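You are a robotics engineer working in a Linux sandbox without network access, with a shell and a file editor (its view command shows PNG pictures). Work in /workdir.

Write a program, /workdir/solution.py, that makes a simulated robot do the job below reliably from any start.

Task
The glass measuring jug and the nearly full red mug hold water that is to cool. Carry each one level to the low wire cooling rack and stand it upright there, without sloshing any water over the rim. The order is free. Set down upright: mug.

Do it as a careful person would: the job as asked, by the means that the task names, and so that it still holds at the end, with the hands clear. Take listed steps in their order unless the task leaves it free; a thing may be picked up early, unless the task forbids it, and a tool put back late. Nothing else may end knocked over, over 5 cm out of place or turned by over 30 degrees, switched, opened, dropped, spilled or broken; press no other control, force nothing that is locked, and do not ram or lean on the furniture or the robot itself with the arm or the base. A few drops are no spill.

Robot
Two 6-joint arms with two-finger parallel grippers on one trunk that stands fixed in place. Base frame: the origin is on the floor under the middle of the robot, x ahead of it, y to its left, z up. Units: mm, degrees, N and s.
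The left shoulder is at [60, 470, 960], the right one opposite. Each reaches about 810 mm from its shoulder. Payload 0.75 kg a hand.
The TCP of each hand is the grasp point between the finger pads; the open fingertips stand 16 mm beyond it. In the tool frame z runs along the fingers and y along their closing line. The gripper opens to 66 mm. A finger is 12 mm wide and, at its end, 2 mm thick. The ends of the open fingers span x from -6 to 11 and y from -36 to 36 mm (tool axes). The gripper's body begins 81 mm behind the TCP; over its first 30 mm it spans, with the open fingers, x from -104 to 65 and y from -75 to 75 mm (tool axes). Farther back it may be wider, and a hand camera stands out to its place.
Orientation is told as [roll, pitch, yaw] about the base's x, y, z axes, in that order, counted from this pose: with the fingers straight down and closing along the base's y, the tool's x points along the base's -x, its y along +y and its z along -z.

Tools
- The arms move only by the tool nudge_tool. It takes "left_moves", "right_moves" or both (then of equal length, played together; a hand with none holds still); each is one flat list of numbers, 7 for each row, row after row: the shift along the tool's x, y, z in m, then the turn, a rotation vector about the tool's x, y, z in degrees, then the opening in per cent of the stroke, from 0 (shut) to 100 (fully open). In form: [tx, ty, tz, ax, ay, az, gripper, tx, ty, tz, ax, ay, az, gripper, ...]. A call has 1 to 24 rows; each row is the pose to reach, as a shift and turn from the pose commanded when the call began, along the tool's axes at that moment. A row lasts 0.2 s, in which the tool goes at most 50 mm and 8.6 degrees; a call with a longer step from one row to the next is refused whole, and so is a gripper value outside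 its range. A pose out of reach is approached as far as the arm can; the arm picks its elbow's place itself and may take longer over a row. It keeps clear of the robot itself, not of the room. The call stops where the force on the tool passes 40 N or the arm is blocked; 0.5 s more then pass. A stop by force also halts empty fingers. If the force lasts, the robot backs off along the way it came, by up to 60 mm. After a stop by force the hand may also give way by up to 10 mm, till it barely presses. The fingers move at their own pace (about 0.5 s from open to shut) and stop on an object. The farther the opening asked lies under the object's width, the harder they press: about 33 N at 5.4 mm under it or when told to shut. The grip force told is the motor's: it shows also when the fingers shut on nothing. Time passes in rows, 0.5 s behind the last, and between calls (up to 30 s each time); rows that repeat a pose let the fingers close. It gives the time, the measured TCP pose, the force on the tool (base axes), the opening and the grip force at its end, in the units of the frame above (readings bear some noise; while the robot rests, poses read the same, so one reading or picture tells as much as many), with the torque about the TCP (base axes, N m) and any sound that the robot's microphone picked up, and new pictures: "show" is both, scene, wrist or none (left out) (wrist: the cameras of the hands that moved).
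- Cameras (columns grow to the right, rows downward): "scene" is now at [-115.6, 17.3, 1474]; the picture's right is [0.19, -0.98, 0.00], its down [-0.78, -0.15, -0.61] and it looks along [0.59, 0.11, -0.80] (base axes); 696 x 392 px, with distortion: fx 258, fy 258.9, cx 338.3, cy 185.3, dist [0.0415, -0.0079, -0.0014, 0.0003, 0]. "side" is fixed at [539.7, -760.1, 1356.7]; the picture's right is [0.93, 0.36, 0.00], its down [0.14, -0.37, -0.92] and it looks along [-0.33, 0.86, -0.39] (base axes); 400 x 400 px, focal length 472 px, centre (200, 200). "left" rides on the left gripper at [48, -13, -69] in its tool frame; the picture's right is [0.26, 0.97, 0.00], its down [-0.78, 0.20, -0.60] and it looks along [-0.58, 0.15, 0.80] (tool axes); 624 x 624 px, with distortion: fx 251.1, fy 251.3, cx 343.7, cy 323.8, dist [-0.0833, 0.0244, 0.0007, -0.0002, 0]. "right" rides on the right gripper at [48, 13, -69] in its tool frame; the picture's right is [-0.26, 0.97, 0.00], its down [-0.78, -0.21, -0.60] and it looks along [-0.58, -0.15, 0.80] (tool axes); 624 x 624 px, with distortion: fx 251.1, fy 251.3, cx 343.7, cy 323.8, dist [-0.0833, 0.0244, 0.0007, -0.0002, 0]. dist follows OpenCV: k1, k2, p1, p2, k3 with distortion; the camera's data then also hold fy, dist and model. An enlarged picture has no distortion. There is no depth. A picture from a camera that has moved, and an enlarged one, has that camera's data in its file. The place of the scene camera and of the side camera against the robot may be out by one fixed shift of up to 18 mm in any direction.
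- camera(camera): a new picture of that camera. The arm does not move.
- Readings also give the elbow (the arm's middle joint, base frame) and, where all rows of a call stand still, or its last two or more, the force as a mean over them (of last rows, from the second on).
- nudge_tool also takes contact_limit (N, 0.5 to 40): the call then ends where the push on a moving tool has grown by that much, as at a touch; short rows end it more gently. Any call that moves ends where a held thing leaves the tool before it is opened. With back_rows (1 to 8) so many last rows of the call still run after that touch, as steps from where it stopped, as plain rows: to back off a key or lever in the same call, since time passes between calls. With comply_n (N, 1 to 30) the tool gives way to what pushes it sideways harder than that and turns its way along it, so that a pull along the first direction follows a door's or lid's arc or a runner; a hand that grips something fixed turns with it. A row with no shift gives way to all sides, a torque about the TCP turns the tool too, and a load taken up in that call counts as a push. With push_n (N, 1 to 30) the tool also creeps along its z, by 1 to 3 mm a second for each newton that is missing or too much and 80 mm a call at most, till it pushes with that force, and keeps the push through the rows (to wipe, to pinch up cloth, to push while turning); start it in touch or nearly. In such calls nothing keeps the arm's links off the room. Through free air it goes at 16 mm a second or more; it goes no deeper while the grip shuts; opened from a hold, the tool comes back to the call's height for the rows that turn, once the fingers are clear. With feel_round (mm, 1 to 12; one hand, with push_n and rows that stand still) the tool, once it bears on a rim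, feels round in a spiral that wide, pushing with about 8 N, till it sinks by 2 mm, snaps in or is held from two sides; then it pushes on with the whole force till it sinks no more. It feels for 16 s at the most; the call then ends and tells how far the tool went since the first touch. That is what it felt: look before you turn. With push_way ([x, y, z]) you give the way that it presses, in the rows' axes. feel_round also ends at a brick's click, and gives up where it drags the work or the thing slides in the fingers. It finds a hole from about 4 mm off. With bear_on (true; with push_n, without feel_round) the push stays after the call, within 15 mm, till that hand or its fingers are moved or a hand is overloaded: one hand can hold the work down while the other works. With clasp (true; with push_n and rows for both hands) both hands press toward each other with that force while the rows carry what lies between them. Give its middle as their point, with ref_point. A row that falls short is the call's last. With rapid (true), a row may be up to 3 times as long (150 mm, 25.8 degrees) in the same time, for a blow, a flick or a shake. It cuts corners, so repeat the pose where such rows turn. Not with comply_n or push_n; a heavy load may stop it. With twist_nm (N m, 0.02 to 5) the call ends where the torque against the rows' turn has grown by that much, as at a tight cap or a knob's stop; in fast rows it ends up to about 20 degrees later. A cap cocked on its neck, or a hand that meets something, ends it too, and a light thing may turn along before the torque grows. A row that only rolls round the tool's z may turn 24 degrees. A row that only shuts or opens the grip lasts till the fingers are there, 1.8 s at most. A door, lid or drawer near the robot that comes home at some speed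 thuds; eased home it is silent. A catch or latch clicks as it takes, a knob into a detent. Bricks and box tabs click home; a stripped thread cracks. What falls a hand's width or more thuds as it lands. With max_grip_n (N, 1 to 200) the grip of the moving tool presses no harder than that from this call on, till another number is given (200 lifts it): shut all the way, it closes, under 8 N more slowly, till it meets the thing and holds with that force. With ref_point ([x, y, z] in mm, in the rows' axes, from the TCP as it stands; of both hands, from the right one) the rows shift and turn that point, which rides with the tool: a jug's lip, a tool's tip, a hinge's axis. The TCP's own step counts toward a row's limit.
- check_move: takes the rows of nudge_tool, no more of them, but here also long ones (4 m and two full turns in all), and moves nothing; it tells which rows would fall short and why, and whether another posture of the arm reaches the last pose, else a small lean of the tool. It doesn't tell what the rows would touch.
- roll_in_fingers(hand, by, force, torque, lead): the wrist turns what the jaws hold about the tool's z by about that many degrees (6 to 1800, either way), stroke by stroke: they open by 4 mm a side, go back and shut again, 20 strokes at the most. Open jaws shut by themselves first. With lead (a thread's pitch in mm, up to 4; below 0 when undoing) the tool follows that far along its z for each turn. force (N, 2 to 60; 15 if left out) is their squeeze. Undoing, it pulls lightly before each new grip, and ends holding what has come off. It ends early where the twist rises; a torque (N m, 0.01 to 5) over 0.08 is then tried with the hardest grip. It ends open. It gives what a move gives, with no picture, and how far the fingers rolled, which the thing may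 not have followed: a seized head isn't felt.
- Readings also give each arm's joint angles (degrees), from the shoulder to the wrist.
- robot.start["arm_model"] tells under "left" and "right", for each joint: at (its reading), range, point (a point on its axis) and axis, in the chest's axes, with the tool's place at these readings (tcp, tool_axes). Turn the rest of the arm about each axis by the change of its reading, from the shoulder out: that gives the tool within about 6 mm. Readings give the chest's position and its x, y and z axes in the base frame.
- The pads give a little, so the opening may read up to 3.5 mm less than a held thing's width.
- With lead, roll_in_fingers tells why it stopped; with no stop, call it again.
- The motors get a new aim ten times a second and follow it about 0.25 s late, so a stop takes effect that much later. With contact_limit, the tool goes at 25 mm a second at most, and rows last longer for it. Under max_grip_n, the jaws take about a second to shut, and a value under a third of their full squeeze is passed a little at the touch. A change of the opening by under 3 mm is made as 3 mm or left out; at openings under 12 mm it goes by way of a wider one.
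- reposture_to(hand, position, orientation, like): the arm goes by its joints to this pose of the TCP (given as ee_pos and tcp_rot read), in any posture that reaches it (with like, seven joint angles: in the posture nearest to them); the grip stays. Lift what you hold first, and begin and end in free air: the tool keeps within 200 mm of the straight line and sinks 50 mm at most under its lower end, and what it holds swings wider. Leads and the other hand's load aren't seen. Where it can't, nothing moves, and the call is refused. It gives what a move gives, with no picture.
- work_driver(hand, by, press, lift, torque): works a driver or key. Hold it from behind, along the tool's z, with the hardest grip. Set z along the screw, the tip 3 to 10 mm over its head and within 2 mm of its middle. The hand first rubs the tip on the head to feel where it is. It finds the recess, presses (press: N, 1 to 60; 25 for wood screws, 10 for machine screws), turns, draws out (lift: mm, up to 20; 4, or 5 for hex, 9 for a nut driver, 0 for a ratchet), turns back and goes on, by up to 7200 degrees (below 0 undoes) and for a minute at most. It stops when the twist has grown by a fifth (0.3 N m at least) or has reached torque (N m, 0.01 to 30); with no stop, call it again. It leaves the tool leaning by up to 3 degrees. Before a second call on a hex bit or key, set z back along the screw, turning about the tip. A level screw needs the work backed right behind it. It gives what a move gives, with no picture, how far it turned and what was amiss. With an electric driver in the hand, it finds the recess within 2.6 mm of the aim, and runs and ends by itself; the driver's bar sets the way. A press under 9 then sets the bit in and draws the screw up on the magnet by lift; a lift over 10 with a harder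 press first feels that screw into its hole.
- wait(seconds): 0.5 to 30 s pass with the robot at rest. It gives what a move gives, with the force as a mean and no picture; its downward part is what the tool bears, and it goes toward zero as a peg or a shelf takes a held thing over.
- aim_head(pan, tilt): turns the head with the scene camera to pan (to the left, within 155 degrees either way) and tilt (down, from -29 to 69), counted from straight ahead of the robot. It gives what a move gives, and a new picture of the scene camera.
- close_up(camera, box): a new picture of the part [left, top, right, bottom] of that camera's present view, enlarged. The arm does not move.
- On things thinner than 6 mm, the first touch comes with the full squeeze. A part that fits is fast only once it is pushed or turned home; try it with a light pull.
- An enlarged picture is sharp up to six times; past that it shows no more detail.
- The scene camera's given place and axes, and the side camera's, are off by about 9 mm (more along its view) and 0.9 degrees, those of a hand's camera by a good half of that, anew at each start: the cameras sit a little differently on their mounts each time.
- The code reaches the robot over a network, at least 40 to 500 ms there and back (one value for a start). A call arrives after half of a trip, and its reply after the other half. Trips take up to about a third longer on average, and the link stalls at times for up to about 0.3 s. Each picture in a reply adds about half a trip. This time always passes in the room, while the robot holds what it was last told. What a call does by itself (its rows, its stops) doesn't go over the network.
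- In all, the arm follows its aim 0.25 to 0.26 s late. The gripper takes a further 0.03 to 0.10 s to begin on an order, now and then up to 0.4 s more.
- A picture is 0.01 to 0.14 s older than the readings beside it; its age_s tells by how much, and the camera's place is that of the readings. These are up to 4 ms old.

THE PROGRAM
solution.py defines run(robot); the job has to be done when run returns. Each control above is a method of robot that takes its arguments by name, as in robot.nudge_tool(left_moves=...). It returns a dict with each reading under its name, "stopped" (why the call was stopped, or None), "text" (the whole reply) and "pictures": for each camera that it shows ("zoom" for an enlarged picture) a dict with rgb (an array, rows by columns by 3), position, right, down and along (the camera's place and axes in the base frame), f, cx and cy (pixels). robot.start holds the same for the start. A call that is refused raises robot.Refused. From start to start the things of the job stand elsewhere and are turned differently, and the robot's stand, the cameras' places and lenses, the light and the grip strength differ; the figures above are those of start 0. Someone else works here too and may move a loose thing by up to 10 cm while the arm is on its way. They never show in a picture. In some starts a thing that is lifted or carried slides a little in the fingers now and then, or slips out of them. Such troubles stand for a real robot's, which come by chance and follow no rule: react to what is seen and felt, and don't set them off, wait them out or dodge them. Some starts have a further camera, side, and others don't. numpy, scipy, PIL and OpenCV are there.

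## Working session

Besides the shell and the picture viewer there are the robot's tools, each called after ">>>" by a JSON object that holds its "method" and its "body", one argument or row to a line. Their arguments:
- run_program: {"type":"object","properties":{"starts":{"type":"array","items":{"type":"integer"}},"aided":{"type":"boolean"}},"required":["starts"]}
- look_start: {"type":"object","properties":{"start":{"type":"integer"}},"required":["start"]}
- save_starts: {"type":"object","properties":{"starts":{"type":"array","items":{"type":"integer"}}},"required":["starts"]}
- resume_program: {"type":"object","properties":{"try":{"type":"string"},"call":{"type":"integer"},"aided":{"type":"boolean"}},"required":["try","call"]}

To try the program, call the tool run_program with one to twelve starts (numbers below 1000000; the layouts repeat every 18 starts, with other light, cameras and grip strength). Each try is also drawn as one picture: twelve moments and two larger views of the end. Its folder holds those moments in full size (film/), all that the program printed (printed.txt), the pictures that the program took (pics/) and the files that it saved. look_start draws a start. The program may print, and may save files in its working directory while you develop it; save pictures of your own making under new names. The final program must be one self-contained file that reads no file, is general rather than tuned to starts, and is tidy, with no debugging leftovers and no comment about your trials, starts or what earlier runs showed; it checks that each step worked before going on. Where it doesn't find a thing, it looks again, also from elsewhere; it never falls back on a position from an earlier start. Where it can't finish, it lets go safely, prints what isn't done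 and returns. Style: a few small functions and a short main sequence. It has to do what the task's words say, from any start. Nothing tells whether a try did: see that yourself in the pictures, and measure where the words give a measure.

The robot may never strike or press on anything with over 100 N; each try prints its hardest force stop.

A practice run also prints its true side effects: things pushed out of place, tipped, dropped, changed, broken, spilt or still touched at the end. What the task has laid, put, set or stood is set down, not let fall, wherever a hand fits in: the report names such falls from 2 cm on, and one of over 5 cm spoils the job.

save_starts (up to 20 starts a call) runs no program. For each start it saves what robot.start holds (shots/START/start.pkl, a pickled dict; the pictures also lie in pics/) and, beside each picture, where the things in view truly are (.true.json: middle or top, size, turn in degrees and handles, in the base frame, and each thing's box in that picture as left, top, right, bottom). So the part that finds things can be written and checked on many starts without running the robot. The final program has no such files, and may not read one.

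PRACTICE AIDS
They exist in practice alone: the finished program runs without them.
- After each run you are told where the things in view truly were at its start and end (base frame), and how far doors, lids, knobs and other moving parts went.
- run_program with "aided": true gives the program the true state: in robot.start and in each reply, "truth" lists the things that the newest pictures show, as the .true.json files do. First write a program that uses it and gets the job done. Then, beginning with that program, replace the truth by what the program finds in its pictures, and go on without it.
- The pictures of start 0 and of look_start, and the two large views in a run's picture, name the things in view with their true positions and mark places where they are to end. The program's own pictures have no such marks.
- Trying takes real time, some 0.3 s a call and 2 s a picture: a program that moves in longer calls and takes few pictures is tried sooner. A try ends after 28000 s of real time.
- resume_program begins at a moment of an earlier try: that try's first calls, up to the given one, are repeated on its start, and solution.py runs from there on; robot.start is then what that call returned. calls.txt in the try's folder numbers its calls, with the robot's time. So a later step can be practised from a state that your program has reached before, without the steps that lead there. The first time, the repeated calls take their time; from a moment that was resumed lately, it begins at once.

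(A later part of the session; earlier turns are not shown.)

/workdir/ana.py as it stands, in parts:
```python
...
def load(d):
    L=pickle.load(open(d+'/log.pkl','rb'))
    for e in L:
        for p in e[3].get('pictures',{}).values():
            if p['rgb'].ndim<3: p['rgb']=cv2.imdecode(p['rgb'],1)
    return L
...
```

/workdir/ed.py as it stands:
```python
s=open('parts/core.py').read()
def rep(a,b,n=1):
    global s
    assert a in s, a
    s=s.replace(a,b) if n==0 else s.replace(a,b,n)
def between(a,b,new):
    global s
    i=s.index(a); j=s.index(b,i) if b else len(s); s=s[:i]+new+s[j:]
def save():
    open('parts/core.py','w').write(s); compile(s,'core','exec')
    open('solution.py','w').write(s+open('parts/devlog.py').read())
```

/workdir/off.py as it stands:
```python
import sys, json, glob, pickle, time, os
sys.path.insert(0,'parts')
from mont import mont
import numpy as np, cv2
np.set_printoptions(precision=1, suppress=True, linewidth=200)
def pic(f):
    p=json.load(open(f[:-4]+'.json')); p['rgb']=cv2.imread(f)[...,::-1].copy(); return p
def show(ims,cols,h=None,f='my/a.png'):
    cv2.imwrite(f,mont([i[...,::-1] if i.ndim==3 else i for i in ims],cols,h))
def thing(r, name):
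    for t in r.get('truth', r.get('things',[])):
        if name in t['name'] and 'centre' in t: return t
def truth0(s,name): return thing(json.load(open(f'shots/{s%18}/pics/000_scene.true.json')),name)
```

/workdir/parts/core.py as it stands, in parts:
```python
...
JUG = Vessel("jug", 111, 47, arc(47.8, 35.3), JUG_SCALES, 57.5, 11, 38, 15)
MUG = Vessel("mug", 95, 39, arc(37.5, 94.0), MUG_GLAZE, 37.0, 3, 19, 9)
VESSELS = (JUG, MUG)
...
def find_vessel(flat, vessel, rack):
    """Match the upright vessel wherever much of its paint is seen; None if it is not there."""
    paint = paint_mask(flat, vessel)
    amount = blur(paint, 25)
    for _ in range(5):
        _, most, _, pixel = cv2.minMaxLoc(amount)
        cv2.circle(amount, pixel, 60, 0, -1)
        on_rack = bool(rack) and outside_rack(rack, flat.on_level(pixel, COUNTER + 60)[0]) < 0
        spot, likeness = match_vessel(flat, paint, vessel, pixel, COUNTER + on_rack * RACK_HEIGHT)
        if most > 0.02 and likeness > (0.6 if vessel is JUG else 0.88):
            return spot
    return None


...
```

>>> {"method": "run_program", "body": {
  "starts": [16,322,340,307,325,336,314,331,14,309],
  "aided": true
}}

```text
start 16: the program ran to its end; ended at 135 s after 95 calls; force stops 0; side effects: none; picture: runs/077_start16/film.png
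truly, at the start (base frame, mm): glass measuring jug middle [350.0, 535.0, 965.0], turned -78.0 degrees; cooling rack top [400.0, 140.0, 928.0], turned 73.0 degrees; mug middle [308.0, -159.0, 957.0], turned 175.0 degrees; cooling rack middle [400.0, 140.0, 919.0], turned 73.0 degrees; near left burner knob middle [621.0, -569.0, 926.0], turned to 0.0 degrees (shut 0.0, open 200.0); milk pan middle [710.0, -365.0, 973.0], turned 45.0 degrees
truly, at the end (base frame, mm): glass measuring jug middle [434.0, 283.0, 983.0], turned -85.0 degrees; cooling rack top [400.0, 140.0, 928.0], turned 73.0 degrees; mug middle [359.0, 61.0, 975.0], turned -167.0 degrees; near left burner knob middle [621.0, -569.0, 926.0], turned to 0.0 degrees (shut 0.0, open 200.0); clear bowl cover middle [710.0, 641.0, 1142.0], turned -90.0 degrees; stand mixer whisk middle [710.0, 647.0, 1314.0], turned to 0.0 degrees (shut 0.0, open 360.0); steel mixer bowl middle [718.0, 616.0, 1029.0], turned -71.0 degrees
truly, parts that move: near left burner knob turns from 0 (shut) to 200 (open) degrees: 0 at the start, 0 to 0 on the way, 0 at the end; stand mixer whisk turns from 0 (shut) to 360 (open) degrees: 0 at the start, 0 to 0 on the way, 0 at the end

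start 322: the program ran to its end; ended at 144 s after 95 calls; force stops 0; side effects: none; picture: runs/077_start322/film.png
truly, at the start (base frame, mm): glass measuring jug middle [350.0, 535.0, 965.0], turned -78.0 degrees; cooling rack top [400.0, 140.0, 928.0], turned 73.0 degrees; mug middle [308.0, -159.0, 957.0], turned 175.0 degrees; cooling rack middle [400.0, 140.0, 919.0], turned 73.0 degrees; near left burner knob middle [621.0, -569.0, 926.0], turned to 0.0 degrees (shut 0.0, open 200.0); milk pan middle [710.0, -365.0, 973.0], turned 45.0 degrees
truly, at the end (base frame, mm): glass measuring jug middle [409.0, 267.0, 983.0], turned -90.0 degrees; cooling rack top [400.0, 140.0, 928.0], turned 73.0 degrees; mug middle [332.0, 47.0, 975.0], turned -166.0 degrees; near left burner knob middle [621.0, -569.0, 926.0], turned to 0.0 degrees (shut 0.0, open 200.0); clear bowl cover middle [710.0, 641.0, 1142.0], turned -90.0 degrees; stand mixer whisk middle [710.0, 647.0, 1314.0], turned to 0.0 degrees (shut 0.0, open 360.0); steel mixer bowl middle [718.0, 616.0, 1029.0], turned -71.0 degrees
truly, parts that move: near left burner knob turns from 0 (shut) to 200 (open) degrees: 0 at the start, 0 to 0 on the way, 0 at the end; stand mixer whisk turns from 0 (shut) to 360 (open) degrees: 0 at the start, 0 to 0 on the way, 0 at the end; stand mixer speed dial turns from 0 (shut) to 180 (open) degrees: 0 at the start, 0 to 0 on the way, 0 at the end

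start 340: the program ran to its end; ended at 129 s after 91 calls; force stops 0; side effects: none; picture: runs/077_start340/film.png
truly, at the start (base frame, mm): glass measuring jug middle [350.0, 535.0, 965.0], turned -78.0 degrees; cooling rack top [400.0, 140.0, 928.0], turned 73.0 degrees; mug middle [308.0, -159.0, 957.0], turned 175.0 degrees; cooling rack middle [400.0, 140.0, 919.0], turned 73.0 degrees; near left burner knob middle [621.0, -569.0, 926.0], turned to 0.0 degrees (shut 0.0, open 200.0); milk pan middle [710.0, -365.0, 973.0], turned 45.0 degrees
truly, at the end (base frame, mm): glass measuring jug middle [409.0, 272.0, 983.0], turned -87.0 degrees; cooling rack top [400.0, 140.0, 928.0], turned 73.0 degrees; mug middle [338.0, 48.0, 975.0], turned -166.0 degrees; near left burner knob middle [621.0, -569.0, 926.0], turned to 0.0 degrees (shut 0.0, open 200.0); clear bowl cover middle [710.0, 641.0, 1142.0], turned -90.0 degrees; stand mixer whisk middle [710.0, 647.0, 1314.0], turned to 0.0 degrees (shut 0.0, open 360.0); steel mixer bowl middle [718.0, 616.0, 1029.0], turned -71.0 degrees
truly, parts that move: near left burner knob turns from 0 (shut) to 200 (open) degrees: 0 at the start, 0 to 0 on the way, 0 at the end; stand mixer whisk turns from 0 (shut) to 360 (open) degrees: 0 at the start, 0 to 0 on the way, 0 at the end; stand mixer speed dial turns from 0 (shut) to 180 (open) degrees: 0 at the start, 0 to 0 on the way, 0 at the end

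start 307: the program ran to its end; ended at 144 s after 91 calls; force stops 0; side effects: none; picture: runs/077_start307/film.png
truly, at the start (base frame, mm): glass measuring jug middle [365.0, 503.0, 965.0], turned 108.0 degrees; cooling rack top [374.0, 133.0, 928.0], turned -85.0 degrees; mug middle [440.0, -171.0, 957.0], turned -123.0 degrees; cooling rack middle [374.0, 133.0, 919.0], turned -85.0 degrees; near left burner knob middle [621.0, -569.0, 926.0], turned to 0.0 degrees (shut 0.0, open 200.0); milk pan middle [710.0, -365.0, 973.0], turned 45.0 degrees
truly, at the end (base frame, mm): glass measuring jug middle [358.0, 221.0, 983.0], turned 93.0 degrees; cooling rack top [374.0, 133.0, 928.0], turned -85.0 degrees; mug middle [365.0, 22.0, 975.0], turned -111.0 degrees; near left burner knob middle [621.0, -569.0, 926.0], turned to 0.0 degrees (shut 0.0, open 200.0); clear bowl cover middle [710.0, 641.0, 1142.0], turned -90.0 degrees; stand mixer whisk middle [710.0, 647.0, 1314.0], turned to 0.0 degrees (shut 0.0, open 360.0); steel mixer bowl middle [718.0, 616.0, 1029.0], turned -71.0 degrees
truly, parts that move: near left burner knob turns from 0 (shut) to 200 (open) degrees: 0 at the start, 0 to 0 on the way, 0 at the end; stand mixer whisk turns from 0 (shut) to 360 (open) degrees: 0 at the start, 0 to 0 on the way, 0 at the end; stand mixer speed dial turns from 0 (shut) to 180 (open) degrees: 0 at the start, 0 to 0 on the way, 0 at the end

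start 325: the program ran to its end; ended at 155 s after 97 calls; force stops 0; side effects: none; picture: runs/077_start325/film.png
truly, at the start (base frame, mm): glass measuring jug middle [365.0, 503.0, 965.0], turned 108.0 degrees; cooling rack top [374.0, 133.0, 928.0], turned -85.0 degrees; mug middle [440.0, -171.0, 957.0], turned -123.0 degrees; cooling rack middle [374.0, 133.0, 919.0], turned -85.0 degrees; near left burner knob middle [621.0, -569.0, 926.0], turned to 0.0 degrees (shut 0.0, open 200.0); milk pan middle [710.0, -365.0, 973.0], turned 45.0 degrees
truly, at the end (base frame, mm): glass measuring jug middle [342.0, 236.0, 983.0], turned 94.0 degrees; cooling rack top [374.0, 133.0, 928.0], turned -85.0 degrees; mug middle [359.0, 39.0, 975.0], turned -108.0 degrees; near left burner knob middle [621.0, -569.0, 926.0], turned to 0.0 degrees (shut 0.0, open 200.0); clear bowl cover middle [710.0, 641.0, 1142.0], turned -90.0 degrees; stand mixer whisk middle [710.0, 647.0, 1314.0], turned to 0.0 degrees (shut 0.0, open 360.0); steel mixer bowl middle [718.0, 616.0, 1029.0], turned -71.0 degrees
truly, parts that move: near left burner knob turns from 0 (shut) to 200 (open) degrees: 0 at the start, 0 to 0 on the way, 0 at the end; stand mixer whisk turns from 0 (shut) to 360 (open) degrees: 0 at the start, 0 to 0 on the way, 0 at the end; stand mixer speed dial turns from 0 (shut) to 180 (open) degrees: 0 at the start, 0 to 0 on the way, 0 at the end

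start 336: the program ran to its end; ended at 150 s after 102 calls; force stops 0; side effects: none; picture: runs/077_start336/film.png
truly, at the start (base frame, mm): glass measuring jug middle [398.0, 459.0, 965.0], turned -13.0 degrees; cooling rack top [397.0, -25.0, 928.0], turned 85.0 degrees; mug middle [363.0, -299.0, 957.0], turned 9.0 degrees; cooling rack middle [397.0, -25.0, 919.0], turned 85.0 degrees
truly, at the end (base frame, mm): glass measuring jug middle [376.0, 109.0, 983.0], turned -101.0 degrees; cooling rack top [397.0, -25.0, 928.0], turned 85.0 degrees; mug middle [365.0, -105.0, 975.0], turned 6.0 degrees; clear bowl cover middle [710.0, 541.0, 1142.0], turned -90.0 degrees; near left burner knob middle [621.0, -669.0, 926.0], turned to 0.0 degrees (shut 0.0, open 200.0); stand mixer speed dial middle [655.0, 762.0, 1080.0], turned to 0.0 degrees (shut 0.0, open 180.0); stand mixer whisk middle [710.0, 547.0, 1314.0], turned to 0.0 degrees (shut 0.0, open 360.0); milk pan middle [710.0, -465.0, 973.0], turned 45.0 degrees; steel mixer bowl middle [719.0, 516.0, 1029.0], turned -71.0 degrees
truly, parts that move: stand mixer speed dial turns from 0 (shut) to 180 (open) degrees: 0 at the start, 0 to 0 on the way, 0 at the end; stand mixer whisk turns from 0 (shut) to 360 (open) degrees: 0 at the start, 0 to 0 on the way, 0 at the end; near left burner knob turns from 0 (shut) to 200 (open) degrees: 0 at the start, 0 to 0 on the way, 0 at the end

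start 314: the program ran to its end; ended at 162 s after 91 calls; force stops 0; side effects: none; picture: runs/077_start314/film.png
truly, at the start (base frame, mm): glass measuring jug middle [517.0, 370.0, 965.0], turned 90.0 degrees; cooling rack top [435.0, 34.0, 928.0], turned -77.0 degrees; mug middle [511.0, -264.0, 957.0], turned -92.0 degrees; cooling rack middle [435.0, 34.0, 919.0], turned -77.0 degrees
truly, at the end (base frame, mm): glass measuring jug middle [349.0, 100.0, 983.0], turned 65.0 degrees; cooling rack top [435.0, 34.0, 928.0], turned -77.0 degrees; mug middle [408.0, -104.0, 975.0], turned -98.0 degrees
truly, parts that move: near left burner knob turns from 0 (shut) to 200 (open) degrees: 0 at the start, 0 to 0 on the way, 0 at the end; stand mixer whisk turns from 0 (shut) to 360 (open) degrees: 0 at the start, 0 to 0 on the way, 0 at the end; stand mixer speed dial turns from 0 (shut) to 180 (open) degrees: 0 at the start, 0 to 0 on the way, 0 at the end; near right burner knob turns from 0 (shut) to 200 (open) degrees: 0 at the start, 0 to 0 on the way, 0 at the end

start 331: the program ran to its end; ended at 146 s after 98 calls; force stops 0; side effects: none; picture: runs/077_start331/film.png
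truly, at the start (base frame, mm): glass measuring jug middle [458.0, 317.0, 965.0], turned 63.0 degrees; cooling rack top [453.0, -72.0, 928.0], turned -99.0 degrees; mug middle [523.0, -404.0, 957.0], turned 74.0 degrees; cooling rack middle [453.0, -72.0, 919.0], turned -99.0 degrees
truly, at the end (base frame, mm): glass measuring jug middle [413.0, 2.0, 983.0], turned 58.0 degrees; cooling rack top [453.0, -72.0, 928.0], turned -99.0 degrees; mug middle [388.0, -168.0, 975.0], turned 74.0 degrees; stand mixer speed dial middle [705.0, 662.0, 1080.0], turned to 0.0 degrees (shut 0.0, open 180.0); stand mixer plug middle [640.0, 828.0, 1090.0], turned 0.0 degrees
truly, parts that move: stand mixer speed dial turns from 0 (shut) to 180 (open) degrees: 0 at the start, 0 to 0 on the way, 0 at the end; stand mixer whisk turns from 0 (shut) to 360 (open) degrees: 0 at the start, 0 to 0 on the way, 0 at the end; stand mixer head turns from 0 (shut) to 58 (open) degrees: 58 at the start, 58 to 58 on the way, 58 at the end; near left burner knob turns from 0 (shut) to 200 (open) degrees: 0 at the start, 0 to 0 on the way, 0 at the end; near right burner knob turns from 0 (shut) to 200 (open) degrees: 0 at the start, 0 to 0 on the way, 0 at the end

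start 14: the program ran to its end; ended at 174 s after 101 calls; force stops 0; side effects: none; picture: runs/077_start14/film.png
truly, at the start (base frame, mm): glass measuring jug middle [437.0, 417.0, 965.0], turned 34.0 degrees; cooling rack top [450.0, 50.0, 928.0], turned -90.0 degrees; mug middle [388.0, -315.0, 957.0], turned -174.0 degrees; cooling rack middle [450.0, 50.0, 919.0], turned -90.0 degrees
truly, at the end (base frame, mm): glass measuring jug middle [388.0, 161.0, 983.0], turned 36.0 degrees; cooling rack top [450.0, 50.0, 928.0], turned -90.0 degrees; mug middle [394.0, -45.0, 975.0], turned -154.0 degrees
truly, parts that move: stand mixer whisk turns from 0 (shut) to 360 (open) degrees: 0 at the start, 0 to 0 on the way, 0 at the end; stand mixer speed dial turns from 0 (shut) to 180 (open) degrees: 0 at the start, 0 to 0 on the way, 0 at the end; near left burner knob turns from 0 (shut) to 200 (open) degrees: 0 at the start, 0 to 0 on the way, 0 at the end

start 309: the program ran to its end; ended at 222 s after 121 calls; force stops 0; side effects: mug tipped; spilled 269 ml or g; something was spilt; picture: runs/077_start309/film.png
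truly, at the start (base frame, mm): glass measuring jug middle [392.0, 449.0, 965.0], turned 135.0 degrees; cooling rack top [403.0, 30.0, 928.0], turned -87.0 degrees; mug middle [467.0, -265.0, 957.0], turned -5.0 degrees; cooling rack middle [403.0, 30.0, 919.0], turned -87.0 degrees
truly, at the end (base frame, mm): glass measuring jug middle [353.0, 132.0, 983.0], turned 80.0 degrees; cooling rack top [403.0, 32.0, 928.0], turned -87.0 degrees; mug middle [466.0, -88.0, 959.0], turned 20.0 degrees; clear bowl cover middle [710.0, 591.0, 1142.0], turned -90.0 degrees; near left burner knob middle [621.0, -619.0, 926.0], turned to 0.0 degrees (shut 0.0, open 200.0); stand mixer whisk middle [710.0, 597.0, 1314.0], turned to 0.0 degrees (shut 0.0, open 360.0); steel mixer bowl middle [718.0, 566.0, 1029.0], turned -71.0 degrees; milk pan middle [710.0, -415.0, 973.0], turned 45.0 degrees
truly, parts that move: stand mixer whisk turns from 0 (shut) to 360 (open) degrees: 0 at the start, 0 to 0 on the way, 0 at the end; near left burner knob turns from 0 (shut) to 200 (open) degrees: 0 at the start, 0 to 0 on the way, 0 at the end; stand mixer speed dial turns from 0 (shut) to 180 (open) degrees: 0 at the start, 0 to 0 on the way, 0 at the end; near right burner knob turns from 0 (shut) to 200 (open) degrees: 0 at the start, 0 to 0 on the way, 0 at the end
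transfer: the jug slid 14 mm in the fingers
transfer: stopped in row 8 (right hand): the held thing left the tool; the commanded pose is now the measured one
```

```bash
cd /workdir && python3 t_clear.py runs/077_* && python3 t_lean.py mug runs/077_*
```

```text
jug stretch at pinch, before, after | read clearance, true clearance
  443 451 459  gain   16 |  17.2  14.4 077_start314
  404 401 449  gain   45 |  21.2  21.4 077_start14
  324 327 374  gain   50 |  16.1  18.4 077_start325
  324 332 390  gain   66 |  16.3  17.4 077_start307
  314 327 411  gain   97 |  16.2  16.5 077_start340
  312 326 416  gain  104 |  23.7  15.7 077_start322
  361 375 469  gain  108 |  21.3  15.2 077_start336
  314 331 427  gain  114 |  18.9  19.0 077_start16
  324 353 439  gain  114 |  18.5  19.2 077_start309
  406 443 544  gain  138 |  16.8  19.5 077_start331
gain from pinch 0.010 16.8 res 2.1 of 2.1
gain in leg 0.014 16.6 res 2.1 of 2.1
end 0.006 15.0 res 2.1 of 2.1
mug stretch at pinch, before, after | read clearance, true clearance
  486 484 471  gain  -15 |  15.7  15.3 077_start331
  512 517 540  gain   28 |  11.8   9.6 077_start314
  462 481 559  gain   97 |   7.5   6.3 077_start307
  452 474 557  gain  105 |   7.4   5.6 077_start325
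  377 386 493  gain  116 |  12.9  13.0 077_start336
  373 420 536  gain  163 |  17.5  13.6 077_start14
  380 405 556  gain  176 |  12.1   7.6 077_start322
  378 406 558  gain  180 |  12.5   7.6 077_start340
  368 411 567  gain  199 |  14.9   8.0 077_start16
gain from pinch -0.020 11.9 res 3.0 of 3.3
gain in leg -0.025 12.1 res 3.0 of 3.3
end -0.091 58.6 res 1.6 of 3.3
077_start309   side -1 lean  8 gap 5.6 F 25 h 46 tilt 1>[2, 2, 89] dz [0, 0, 39] sunk [0.0, 0.0]
077_start336   side -1 lean  8 gap 4.8 F 26 h 45 tilt 0>[1, 1, 0] dz [0, 1, 1] sunk [0.0]
077_start314   side  1 lean  8 gap 4.3 F 25 h 49 tilt 0>[2, 2] dz [2, 2] sunk [2.2]
077_start331   side  1 lean  8 gap 4.5 F 32 h 46 tilt 0>[1, 2, 1] dz [2, 2, 1] sunk [0.8, 1.4]
077_start14    side -1 lean 20 gap 5.4 F 21 h 46 tilt 1>[1, 1, 1, 1, 2] dz [2, 2, 2, 2, 3] sunk [1.0, 0.6, 2.2]
077_start322   side -1 lean 24 gap 5.4 F 30 h 47 tilt 0>[2, 2, 1, 2] dz [2, 2, 3, 4] sunk [1.8, 1.6]
077_start340   side -1 lean 24 gap 5.6 F 26 h 46 tilt 0>[2, 2, 1, 2] dz [2, 2, 3, 4] sunk [2.0, 1.8]
077_start307   side  1 lean 24 gap 6.1 F 33 h 40 tilt 1>[1, 0, 1, 1] dz [0, 0, 0, 2] sunk [0.0, 0.0]
077_start16    side -1 lean 28 gap 5.8 F 23 h 45 tilt 0>[4, 3, 3, 3] dz [3, 3, 5, 6] sunk [5.0, 5.0]
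077_start325   side  1 lean 28 gap 6.4 F 33 h 40 tilt 2>[1, 1, 2, 2] dz [1, 1, 1, 1] sunk [1.6, 1.4]
```

```bash
cd /workdir && grep -nE " r (transfer|carry|attempt>(set|let)|let_go)|check_hold mug|choose_grip|find_rack" runs/077_start309/notes.txt | tail -22 | cut -c1-290; echo; grep -nE " r (transfer|carry)" runs/063_start309/notes.txt | cut -c1-290; cat runs/077_start309/printed.txt; python3 - <<'EOF'
import pickle,numpy as np
np.set_printoptions(precision=3,suppress=True,linewidth=200)
L=pickle.load(open('runs/077_start309/log.pkl','rb'))
prev=None
for n,st,kw,r in L:
    if r.get('stopped'):
        print('before:',prev['time'],prev['right_grasp_force'],prev['right_finger_gap'])
        print(r['text'][:1400]); print(len(kw['right_moves'])//7,'rows')
        print([ (t['name'],t['centre'],t.get('tilt')) for t in r['truth'] if 'centre' in t and ('mug' in t['name'] or 'rack' in t['name'])])
    if 'right_grasp_force' in r: prev=r
EOF
```

```text
13:    choose_grip -1 lean 8 yaw 120 goal [355.4 144.8 928. ] stretch 315 422
27:    find_rack kept
40:    find_rack kept
43:    choose_grip -1 lean 8 yaw 104 goal [355.4 144.8 928. ] stretch 325 425
47:    choose_grip -1 lean 8 yaw 114 goal [355.4 144.8 928. ] stretch 322 425
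61:    find_rack kept
65:    find_rack kept
69:    find_rack kept
73:    find_rack kept
91:    find_rack kept
94:    choose_grip -1 lean 8 yaw 180 goal [364.6 -65.  928. ] stretch 444 517
99:    choose_grip -1 lean 8 yaw 180 goal [364.6 -65.  928. ] stretch 450 517
110:#104 194s r transfer>pinch>fingers [ 450.  -302.4 1003.6] j [   7   92   71 -161] |F| 5 Fz 3 gap 5.6  [ 467. -266.  958.] -5.0 tilt 1
112:#106 196s r carry>settle>move [ 449.2 -302.5 1012.3] j [   7   90   73 -161] |F| 14 Fz -13 gap 5.4  [ 466. -266.  967.] -6.0 tilt 2
113:    find_rack kept
115:    check_hold mug sunk 0.0
116:#109 199s r carry>carry_leg>move [ 437.4 -278.5 1012.8] j [   7   90   73 -151] |F| 12 Fz -11 gap 5.4  [ 459. -243.  967.] -11.0 tilt 2
117:    find_rack kept
119:    check_hold mug sunk 0.0
120:#112 203s r carry>carry_leg>move [ 361.4 -104.5 1043.7] j [  16   71   82 -127] |F| 8 Fz 5 gap 0.0 stopped in row 8 (right hand): the held thing left the tool; the commanded pose is now the measured one [466. -88. 959.] 20.0 tilt 89
121:#113 205s r let_go>settle>move [ 361.  -104.5 1053.2] j [  16   69   84 -127] |F| 22 Fz -9 gap 0.0  [466. -88. 959.] 20.0 tilt 89
126:    find_rack kept

74:#69 128s r transfer>pinch>fingers [ 448.4 -303.8 1004.6] j [   6   93   71 -161] |F| 9 Fz 9 gap 5.4  [ 466. -266.  958.] -3.0 tilt 1
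76:#71 130s r carry>settle>move [ 447.7 -303.9 1012.9] j [   6   91   73 -162] |F| 15 Fz -14 gap 5.4  [ 465. -266.  966.] -3.0 tilt 1
80:#74 134s r carry>carry_leg>move [ 434.2 -273.1 1017.1] j [   6   90   73 -157] |F| 12 Fz -11 gap 5.3  [ 452. -234.  966.] 1.0 tilt 1
116:#109 201s r transfer>pinch>fingers [ 429.5 -272.  1001.6] j [   6   93   71 -152] |F| 8 Fz -0 gap 3.8  [ 449. -231.  959.] 6.0 tilt 3
118:#111 203s r carry>settle>move [ 429.  -272.1 1009.6] j [   6   92   73 -152] |F| 14 Fz -14 gap 3.8  [ 448. -231.  966.] 6.0 tilt 3
122:#114 207s r carry>carry_leg>move [ 343.9 -101.9 1032.1] j [  15   74   81 -127] |F| 25 Fz -14 gap 3.5  [365. -59. 985.] 7.0 tilt 2
transfer: the jug slid 14 mm in the fingers
transfer: stopped in row 8 (right hand): the held thing left the tool; the commanded pose is now the measured one
before: 199.2 24.6 5.4
time: 203.3
left_ee_pos: [301.9, 544.6, 1174.0]
left_tcp_rot: [1.3, -3.4, 0.1]
left_contact_force: [-0.7, -0.6, -2.3]
left_moment: [0.05, -0.24, 0.04]
left_finger_gap: 65.9
left_grasp_force: 0.1
left_joint angles: [-17.0, -18.4, 0.0, 86.9, -0.3, 107.9, -17.0]
left_elbow: [23.1, 458.9, 1263.2]
right_ee_pos: [361.4, -104.5, 1043.7]
right_tcp_rot: [-8.6, 3.9, 177.0]
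right_contact_force: [4.2, 5.2, 5.0]
right_moment: [-0.24, 0.28, 0.04]
right_finger_gap: 0.0
right_grasp_force: 20.2
right_joint angles: [49.6, 16.4, 0.0, 71.7, 2.1, 82.6, -127.8]
right_elbow: [152.1, -362.1, 1231.2]
right joints allow a turn about the tool's z of: [300.0, -40.0]
chest position: [-0.0, 0.1, 960.2]
chest axes: [[1.0, 0.0, 0.0], [0.0, 1.0, 0.0], [0.0, 0.0, 1.0]]
head pan, tilt: [2.0, 45.9]
stopped in row 8 (right hand): the held thing left the tool; the commanded pose is now the measured one
8 rows
[('mug', [466.0, -88.0, 959.0], 89), ('cooling rack', [403.0, 32.0, 919.0], 0)]
```

View /workdir/runs/077_start309/film.png

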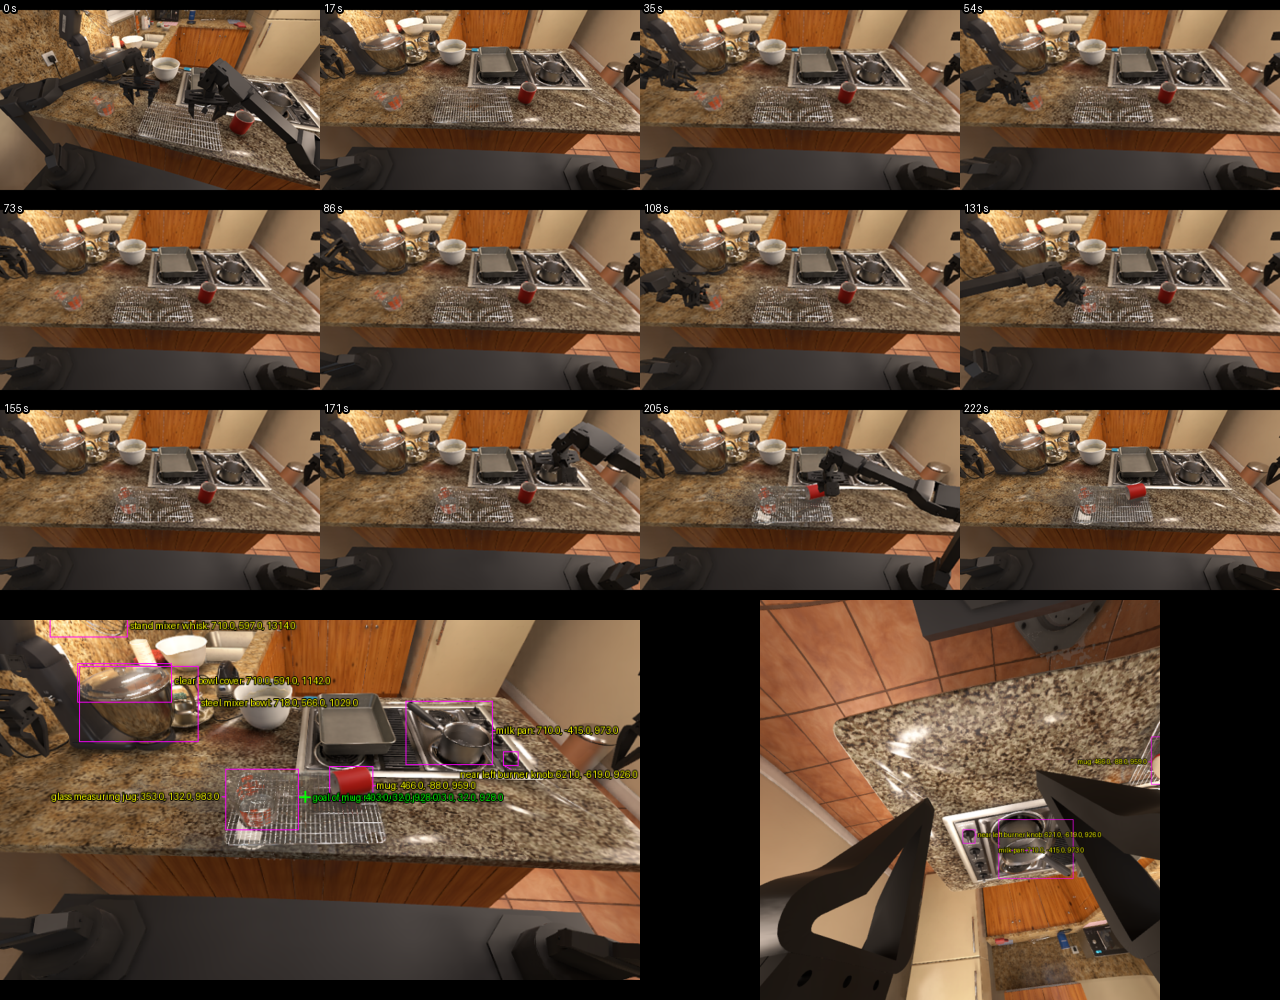

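```bash
cd /workdir && sed -n 120,135p runs/077_start309/notes.txt | cut -c1-200; ls runs/077_start309/pics | tail -12 | tr '\n' ' '; echo; cat t_end.py; echo; echo "likeness of upright mug on rack:"; grep -h "match_vessel mug" runs/06[345]_*/notes.txt runs/07[567]_*/notes.txt | grep "928\." | awk '{print $NF}' | sort | uniq -c | tr '\n' ';'; echo; echo "on counter:"; grep -h "match_vessel mug" runs/06[345]_*/notes.txt runs/07[567]_*/notes.txt | grep "910\." | awk '{print $NF}' | sort | uniq -c | tr '\n' ';'; echo; echo "hand contrast after let go:"; for s in l r; do grep -h -A1 " $s let_go>settle>move" runs/06[345]_*/notes.txt runs/07[567]_*/notes.txt | grep fit_outline | awk '{print $NF}' | sort | uniq -c | tr '\n' ';' | tr -s ' '; echo; done
```

```text
#112 203s r carry>carry_leg>move [ 361.4 -104.5 1043.7] j [  16   71   82 -127] |F| 8 Fz 5 gap 0.0 stopped in row 8 (right hand): the held thing left the tool; the commanded pose is now the measured o
#113 205s r let_go>settle>move [ 361.  -104.5 1053.2] j [  16   69   84 -127] |F| 22 Fz -9 gap 0.0  [466. -88. 959.] 20.0 tilt 89
    fit_outline [ 378.4 -131.7  908.4] d [ 17.4 -27.2 -11.6] c 0.20
#115 209s r attempt>park>move [ 342.3 -126.  1107.3] j [  12   65   93 -127] |F| 9 Fz -9 gap 0.0  [466. -88. 959.] 20.0 tilt 89
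#116 215s r park>settle>move [ 311.9 -410.3 1157.4] j [-21  93  99 -48] |F| 14 Fz 9 gap 65.9  [466. -88. 959.] 20.0 tilt 89
#117 219s r park>settle>move [ 300.2 -545.5 1175.6] j [-19  88 107 -21] |F| 16 Fz -13 gap 65.9  [466. -88. 959.] 20.0 tilt 89
    find_rack kept
    match_vessel jug [333.8 153.2 928. ] 264 0.81
    match_vessel mug [454.8 -95.3 928. ] 208 0.86
    match_vessel mug [449.4 -91.6 928. ] 216 0.83
    match_vessel mug [455.7 -95.3 928. ] 208 0.88
    match_vessel mug [454.8 -90.7 928. ] 216 0.89
134_right.json 134_right.png 138_right.json 138_right.png 143_scene.json 143_scene.png 144_zoom.json 144_zoom.png 145_zoom.json 145_zoom.png 146_zoom.json 146_zoom.png 
from off import *
for name,sd,z in (('mug','right',975),('jug','left',983)):
  rows=[]
  for d in sys.argv[1:]:
    L=pickle.load(open(d+'/log.pkl','rb'))
    mv=[(st,r) for n,st,kw,r in L if n=='nudge_tool' and sd+'_moves' in kw]
    k=max(j for j,(st,r) in enumerate(mv) if 'carry_leg' in st)
    p0=[r for st,r in mv[:k] if 'pinch' in st][-1][sd+'_ee_pos']; a=mv[k-1][1][sd+'_ee_pos']; b=mv[k][1][sd+'_ee_pos']
    sh=np.array([60,470 if sd=='left' else -470]); R=lambda p:np.linalg.norm(p[:2]-sh)
    t=thing(mv[k][1],name); t0=thing(mv[k-1][1],name)
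    if t and t0: rows.append((round(R(b)-R(a)),round(R(b)-R(p0)),d[5:],t0['centre'][2]-z+18,t['centre'][2]-z,round(b[2]-p0[2]-18,1),t['tilt']))
  print(name,'dR cross, dR total, run, clearance before, headroom after, hand headroom, tilt')
  for r in sorted(rows): print(*r)

likeness of upright mug on rack:
      1 0.83;      1 0.86;      1 0.88;      1 0.89;      1 0.93;      9 0.94;      9 0.95;      8 0.96;     10 0.97;     15 0.98;
on counter:
      2 0.94;      5 0.95;     37 0.96;     52 0.97;     26 0.98;      2 0.99;
hand contrast after let go:
 1 0.54; 1 0.58; 1 0.62; 1 0.64; 3 0.66; 2 0.67; 2 0.68; 2 0.69; 3 0.70; 7 0.71; 1 0.72; 5 0.73; 6 0.74; 6 0.75; 7 0.77; 2 0.78; 2 0.79; 1 0.80; 2 0.82; 2 0.83; 2 0.87; 3 0.89;
 1 0.20; 3 0.69; 6 0.71; 9 0.72; 5 0.73; 10 0.74; 14 0.75; 7 0.76; 4 0.77; 1 0.78; 2 0.79;
```

```bash
cd /workdir && python3 - <<'EOF'
from ed import *
rep("if vessel is JUG else 0.88)","if vessel is JUG else 0.91)")
rep("37.0, 3, 19, 9)","37.0, 3, 19, 10)")
save()
EOF
cp parts/core.py solution.py && cp solution.py final_v5.py && diff final_v4.py solution.py | grep '^>' ; sed -n 110,115p runs/077_start309/calls.txt
```

```text
> DROOP = 0.045                               # of the hand, for each millimetre that the arm stretches
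> JUG = Vessel("jug", 111, 47, arc(47.8, 35.3), JUG_SCALES, 57.5, 11, 38, 15)
> MUG = Vessel("mug", 95, 39, arc(37.5, 94.0), MUG_GLAZE, 37.0, 3, 19, 10)
>         if most > 0.02 and likeness > (0.6 if vessel is JUG else 0.91):
>     """A grip and its yaw, away from handle and spout. A strong lean holds badly, so the arm rather stretches."""
>         allowed = np.interp(grip.lean, (16, 28), (EASY_STRETCH, FULL_STRETCH - 10))
>             cost = 5 * max(0, stretch - allowed) + 2 * max(0, toward_handle - 20) + grip.lean
>     seat, first_stretch = arm.pose() - grip.pose(foot, yaw), arm.stretch(arm.pose())
>         pose = grip.pose(foot, yaw) + seat
>         carry_leg(arm, raised(pose, sunk + DROOP * (arm.stretch(pose) - first_stretch)), speed)
110 199.5 s close_up
111 200.3 s camera
112 203.3 s nudge_tool
113 204.8 s nudge_tool
114 205.1 s camera
115 209.2 s nudge_tool
```

>>> {"method": "resume_program", "body": {
  "try": "077_start309",
  "call": 117
}}

```text
start 309: the program ran to its end; ended at 322 s after 40 calls; force stops 0; side effects: mug tipped; spilled 269 ml or g; something was spilt; picture: runs/078_start309/film.png
truly, at the start (base frame, mm): glass measuring jug middle [392.0, 449.0, 965.0], turned 135.0 degrees; cooling rack top [403.0, 30.0, 928.0], turned -87.0 degrees; mug middle [467.0, -265.0, 957.0], turned -5.0 degrees; cooling rack middle [403.0, 30.0, 919.0], turned -87.0 degrees
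truly, at the end (base frame, mm): glass measuring jug middle [353.0, 132.0, 983.0], turned 80.0 degrees; cooling rack top [403.0, 32.0, 928.0], turned -87.0 degrees; mug middle [466.0, -88.0, 959.0], turned 20.0 degrees; clear bowl cover middle [710.0, 591.0, 1142.0], turned -90.0 degrees; near left burner knob middle [621.0, -619.0, 926.0], turned to 0.0 degrees (shut 0.0, open 200.0); steel mixer bowl middle [718.0, 566.0, 1029.0], turned -71.0 degrees
truly, parts that move: stand mixer whisk turns from 0 (shut) to 360 (open) degrees: 0 at the start, 0 to 0 on the way, 0 at the end; near left burner knob turns from 0 (shut) to 200 (open) degrees: 0 at the start, 0 to 0 on the way, 0 at the end; stand mixer speed dial turns from 0 (shut) to 180 (open) degrees: 0 at the start, 0 to 0 on the way, 0 at the end; near right burner knob turns from 0 (shut) to 200 (open) degrees: 0 at the start, 0 to 0 on the way, 0 at the end; far right burner knob turns from 0 (shut) to 200 (open) degrees: 0 at the start, 0 to 0 on the way, 0 at the end
Not done: the mug is not seen standing on the rack.
```

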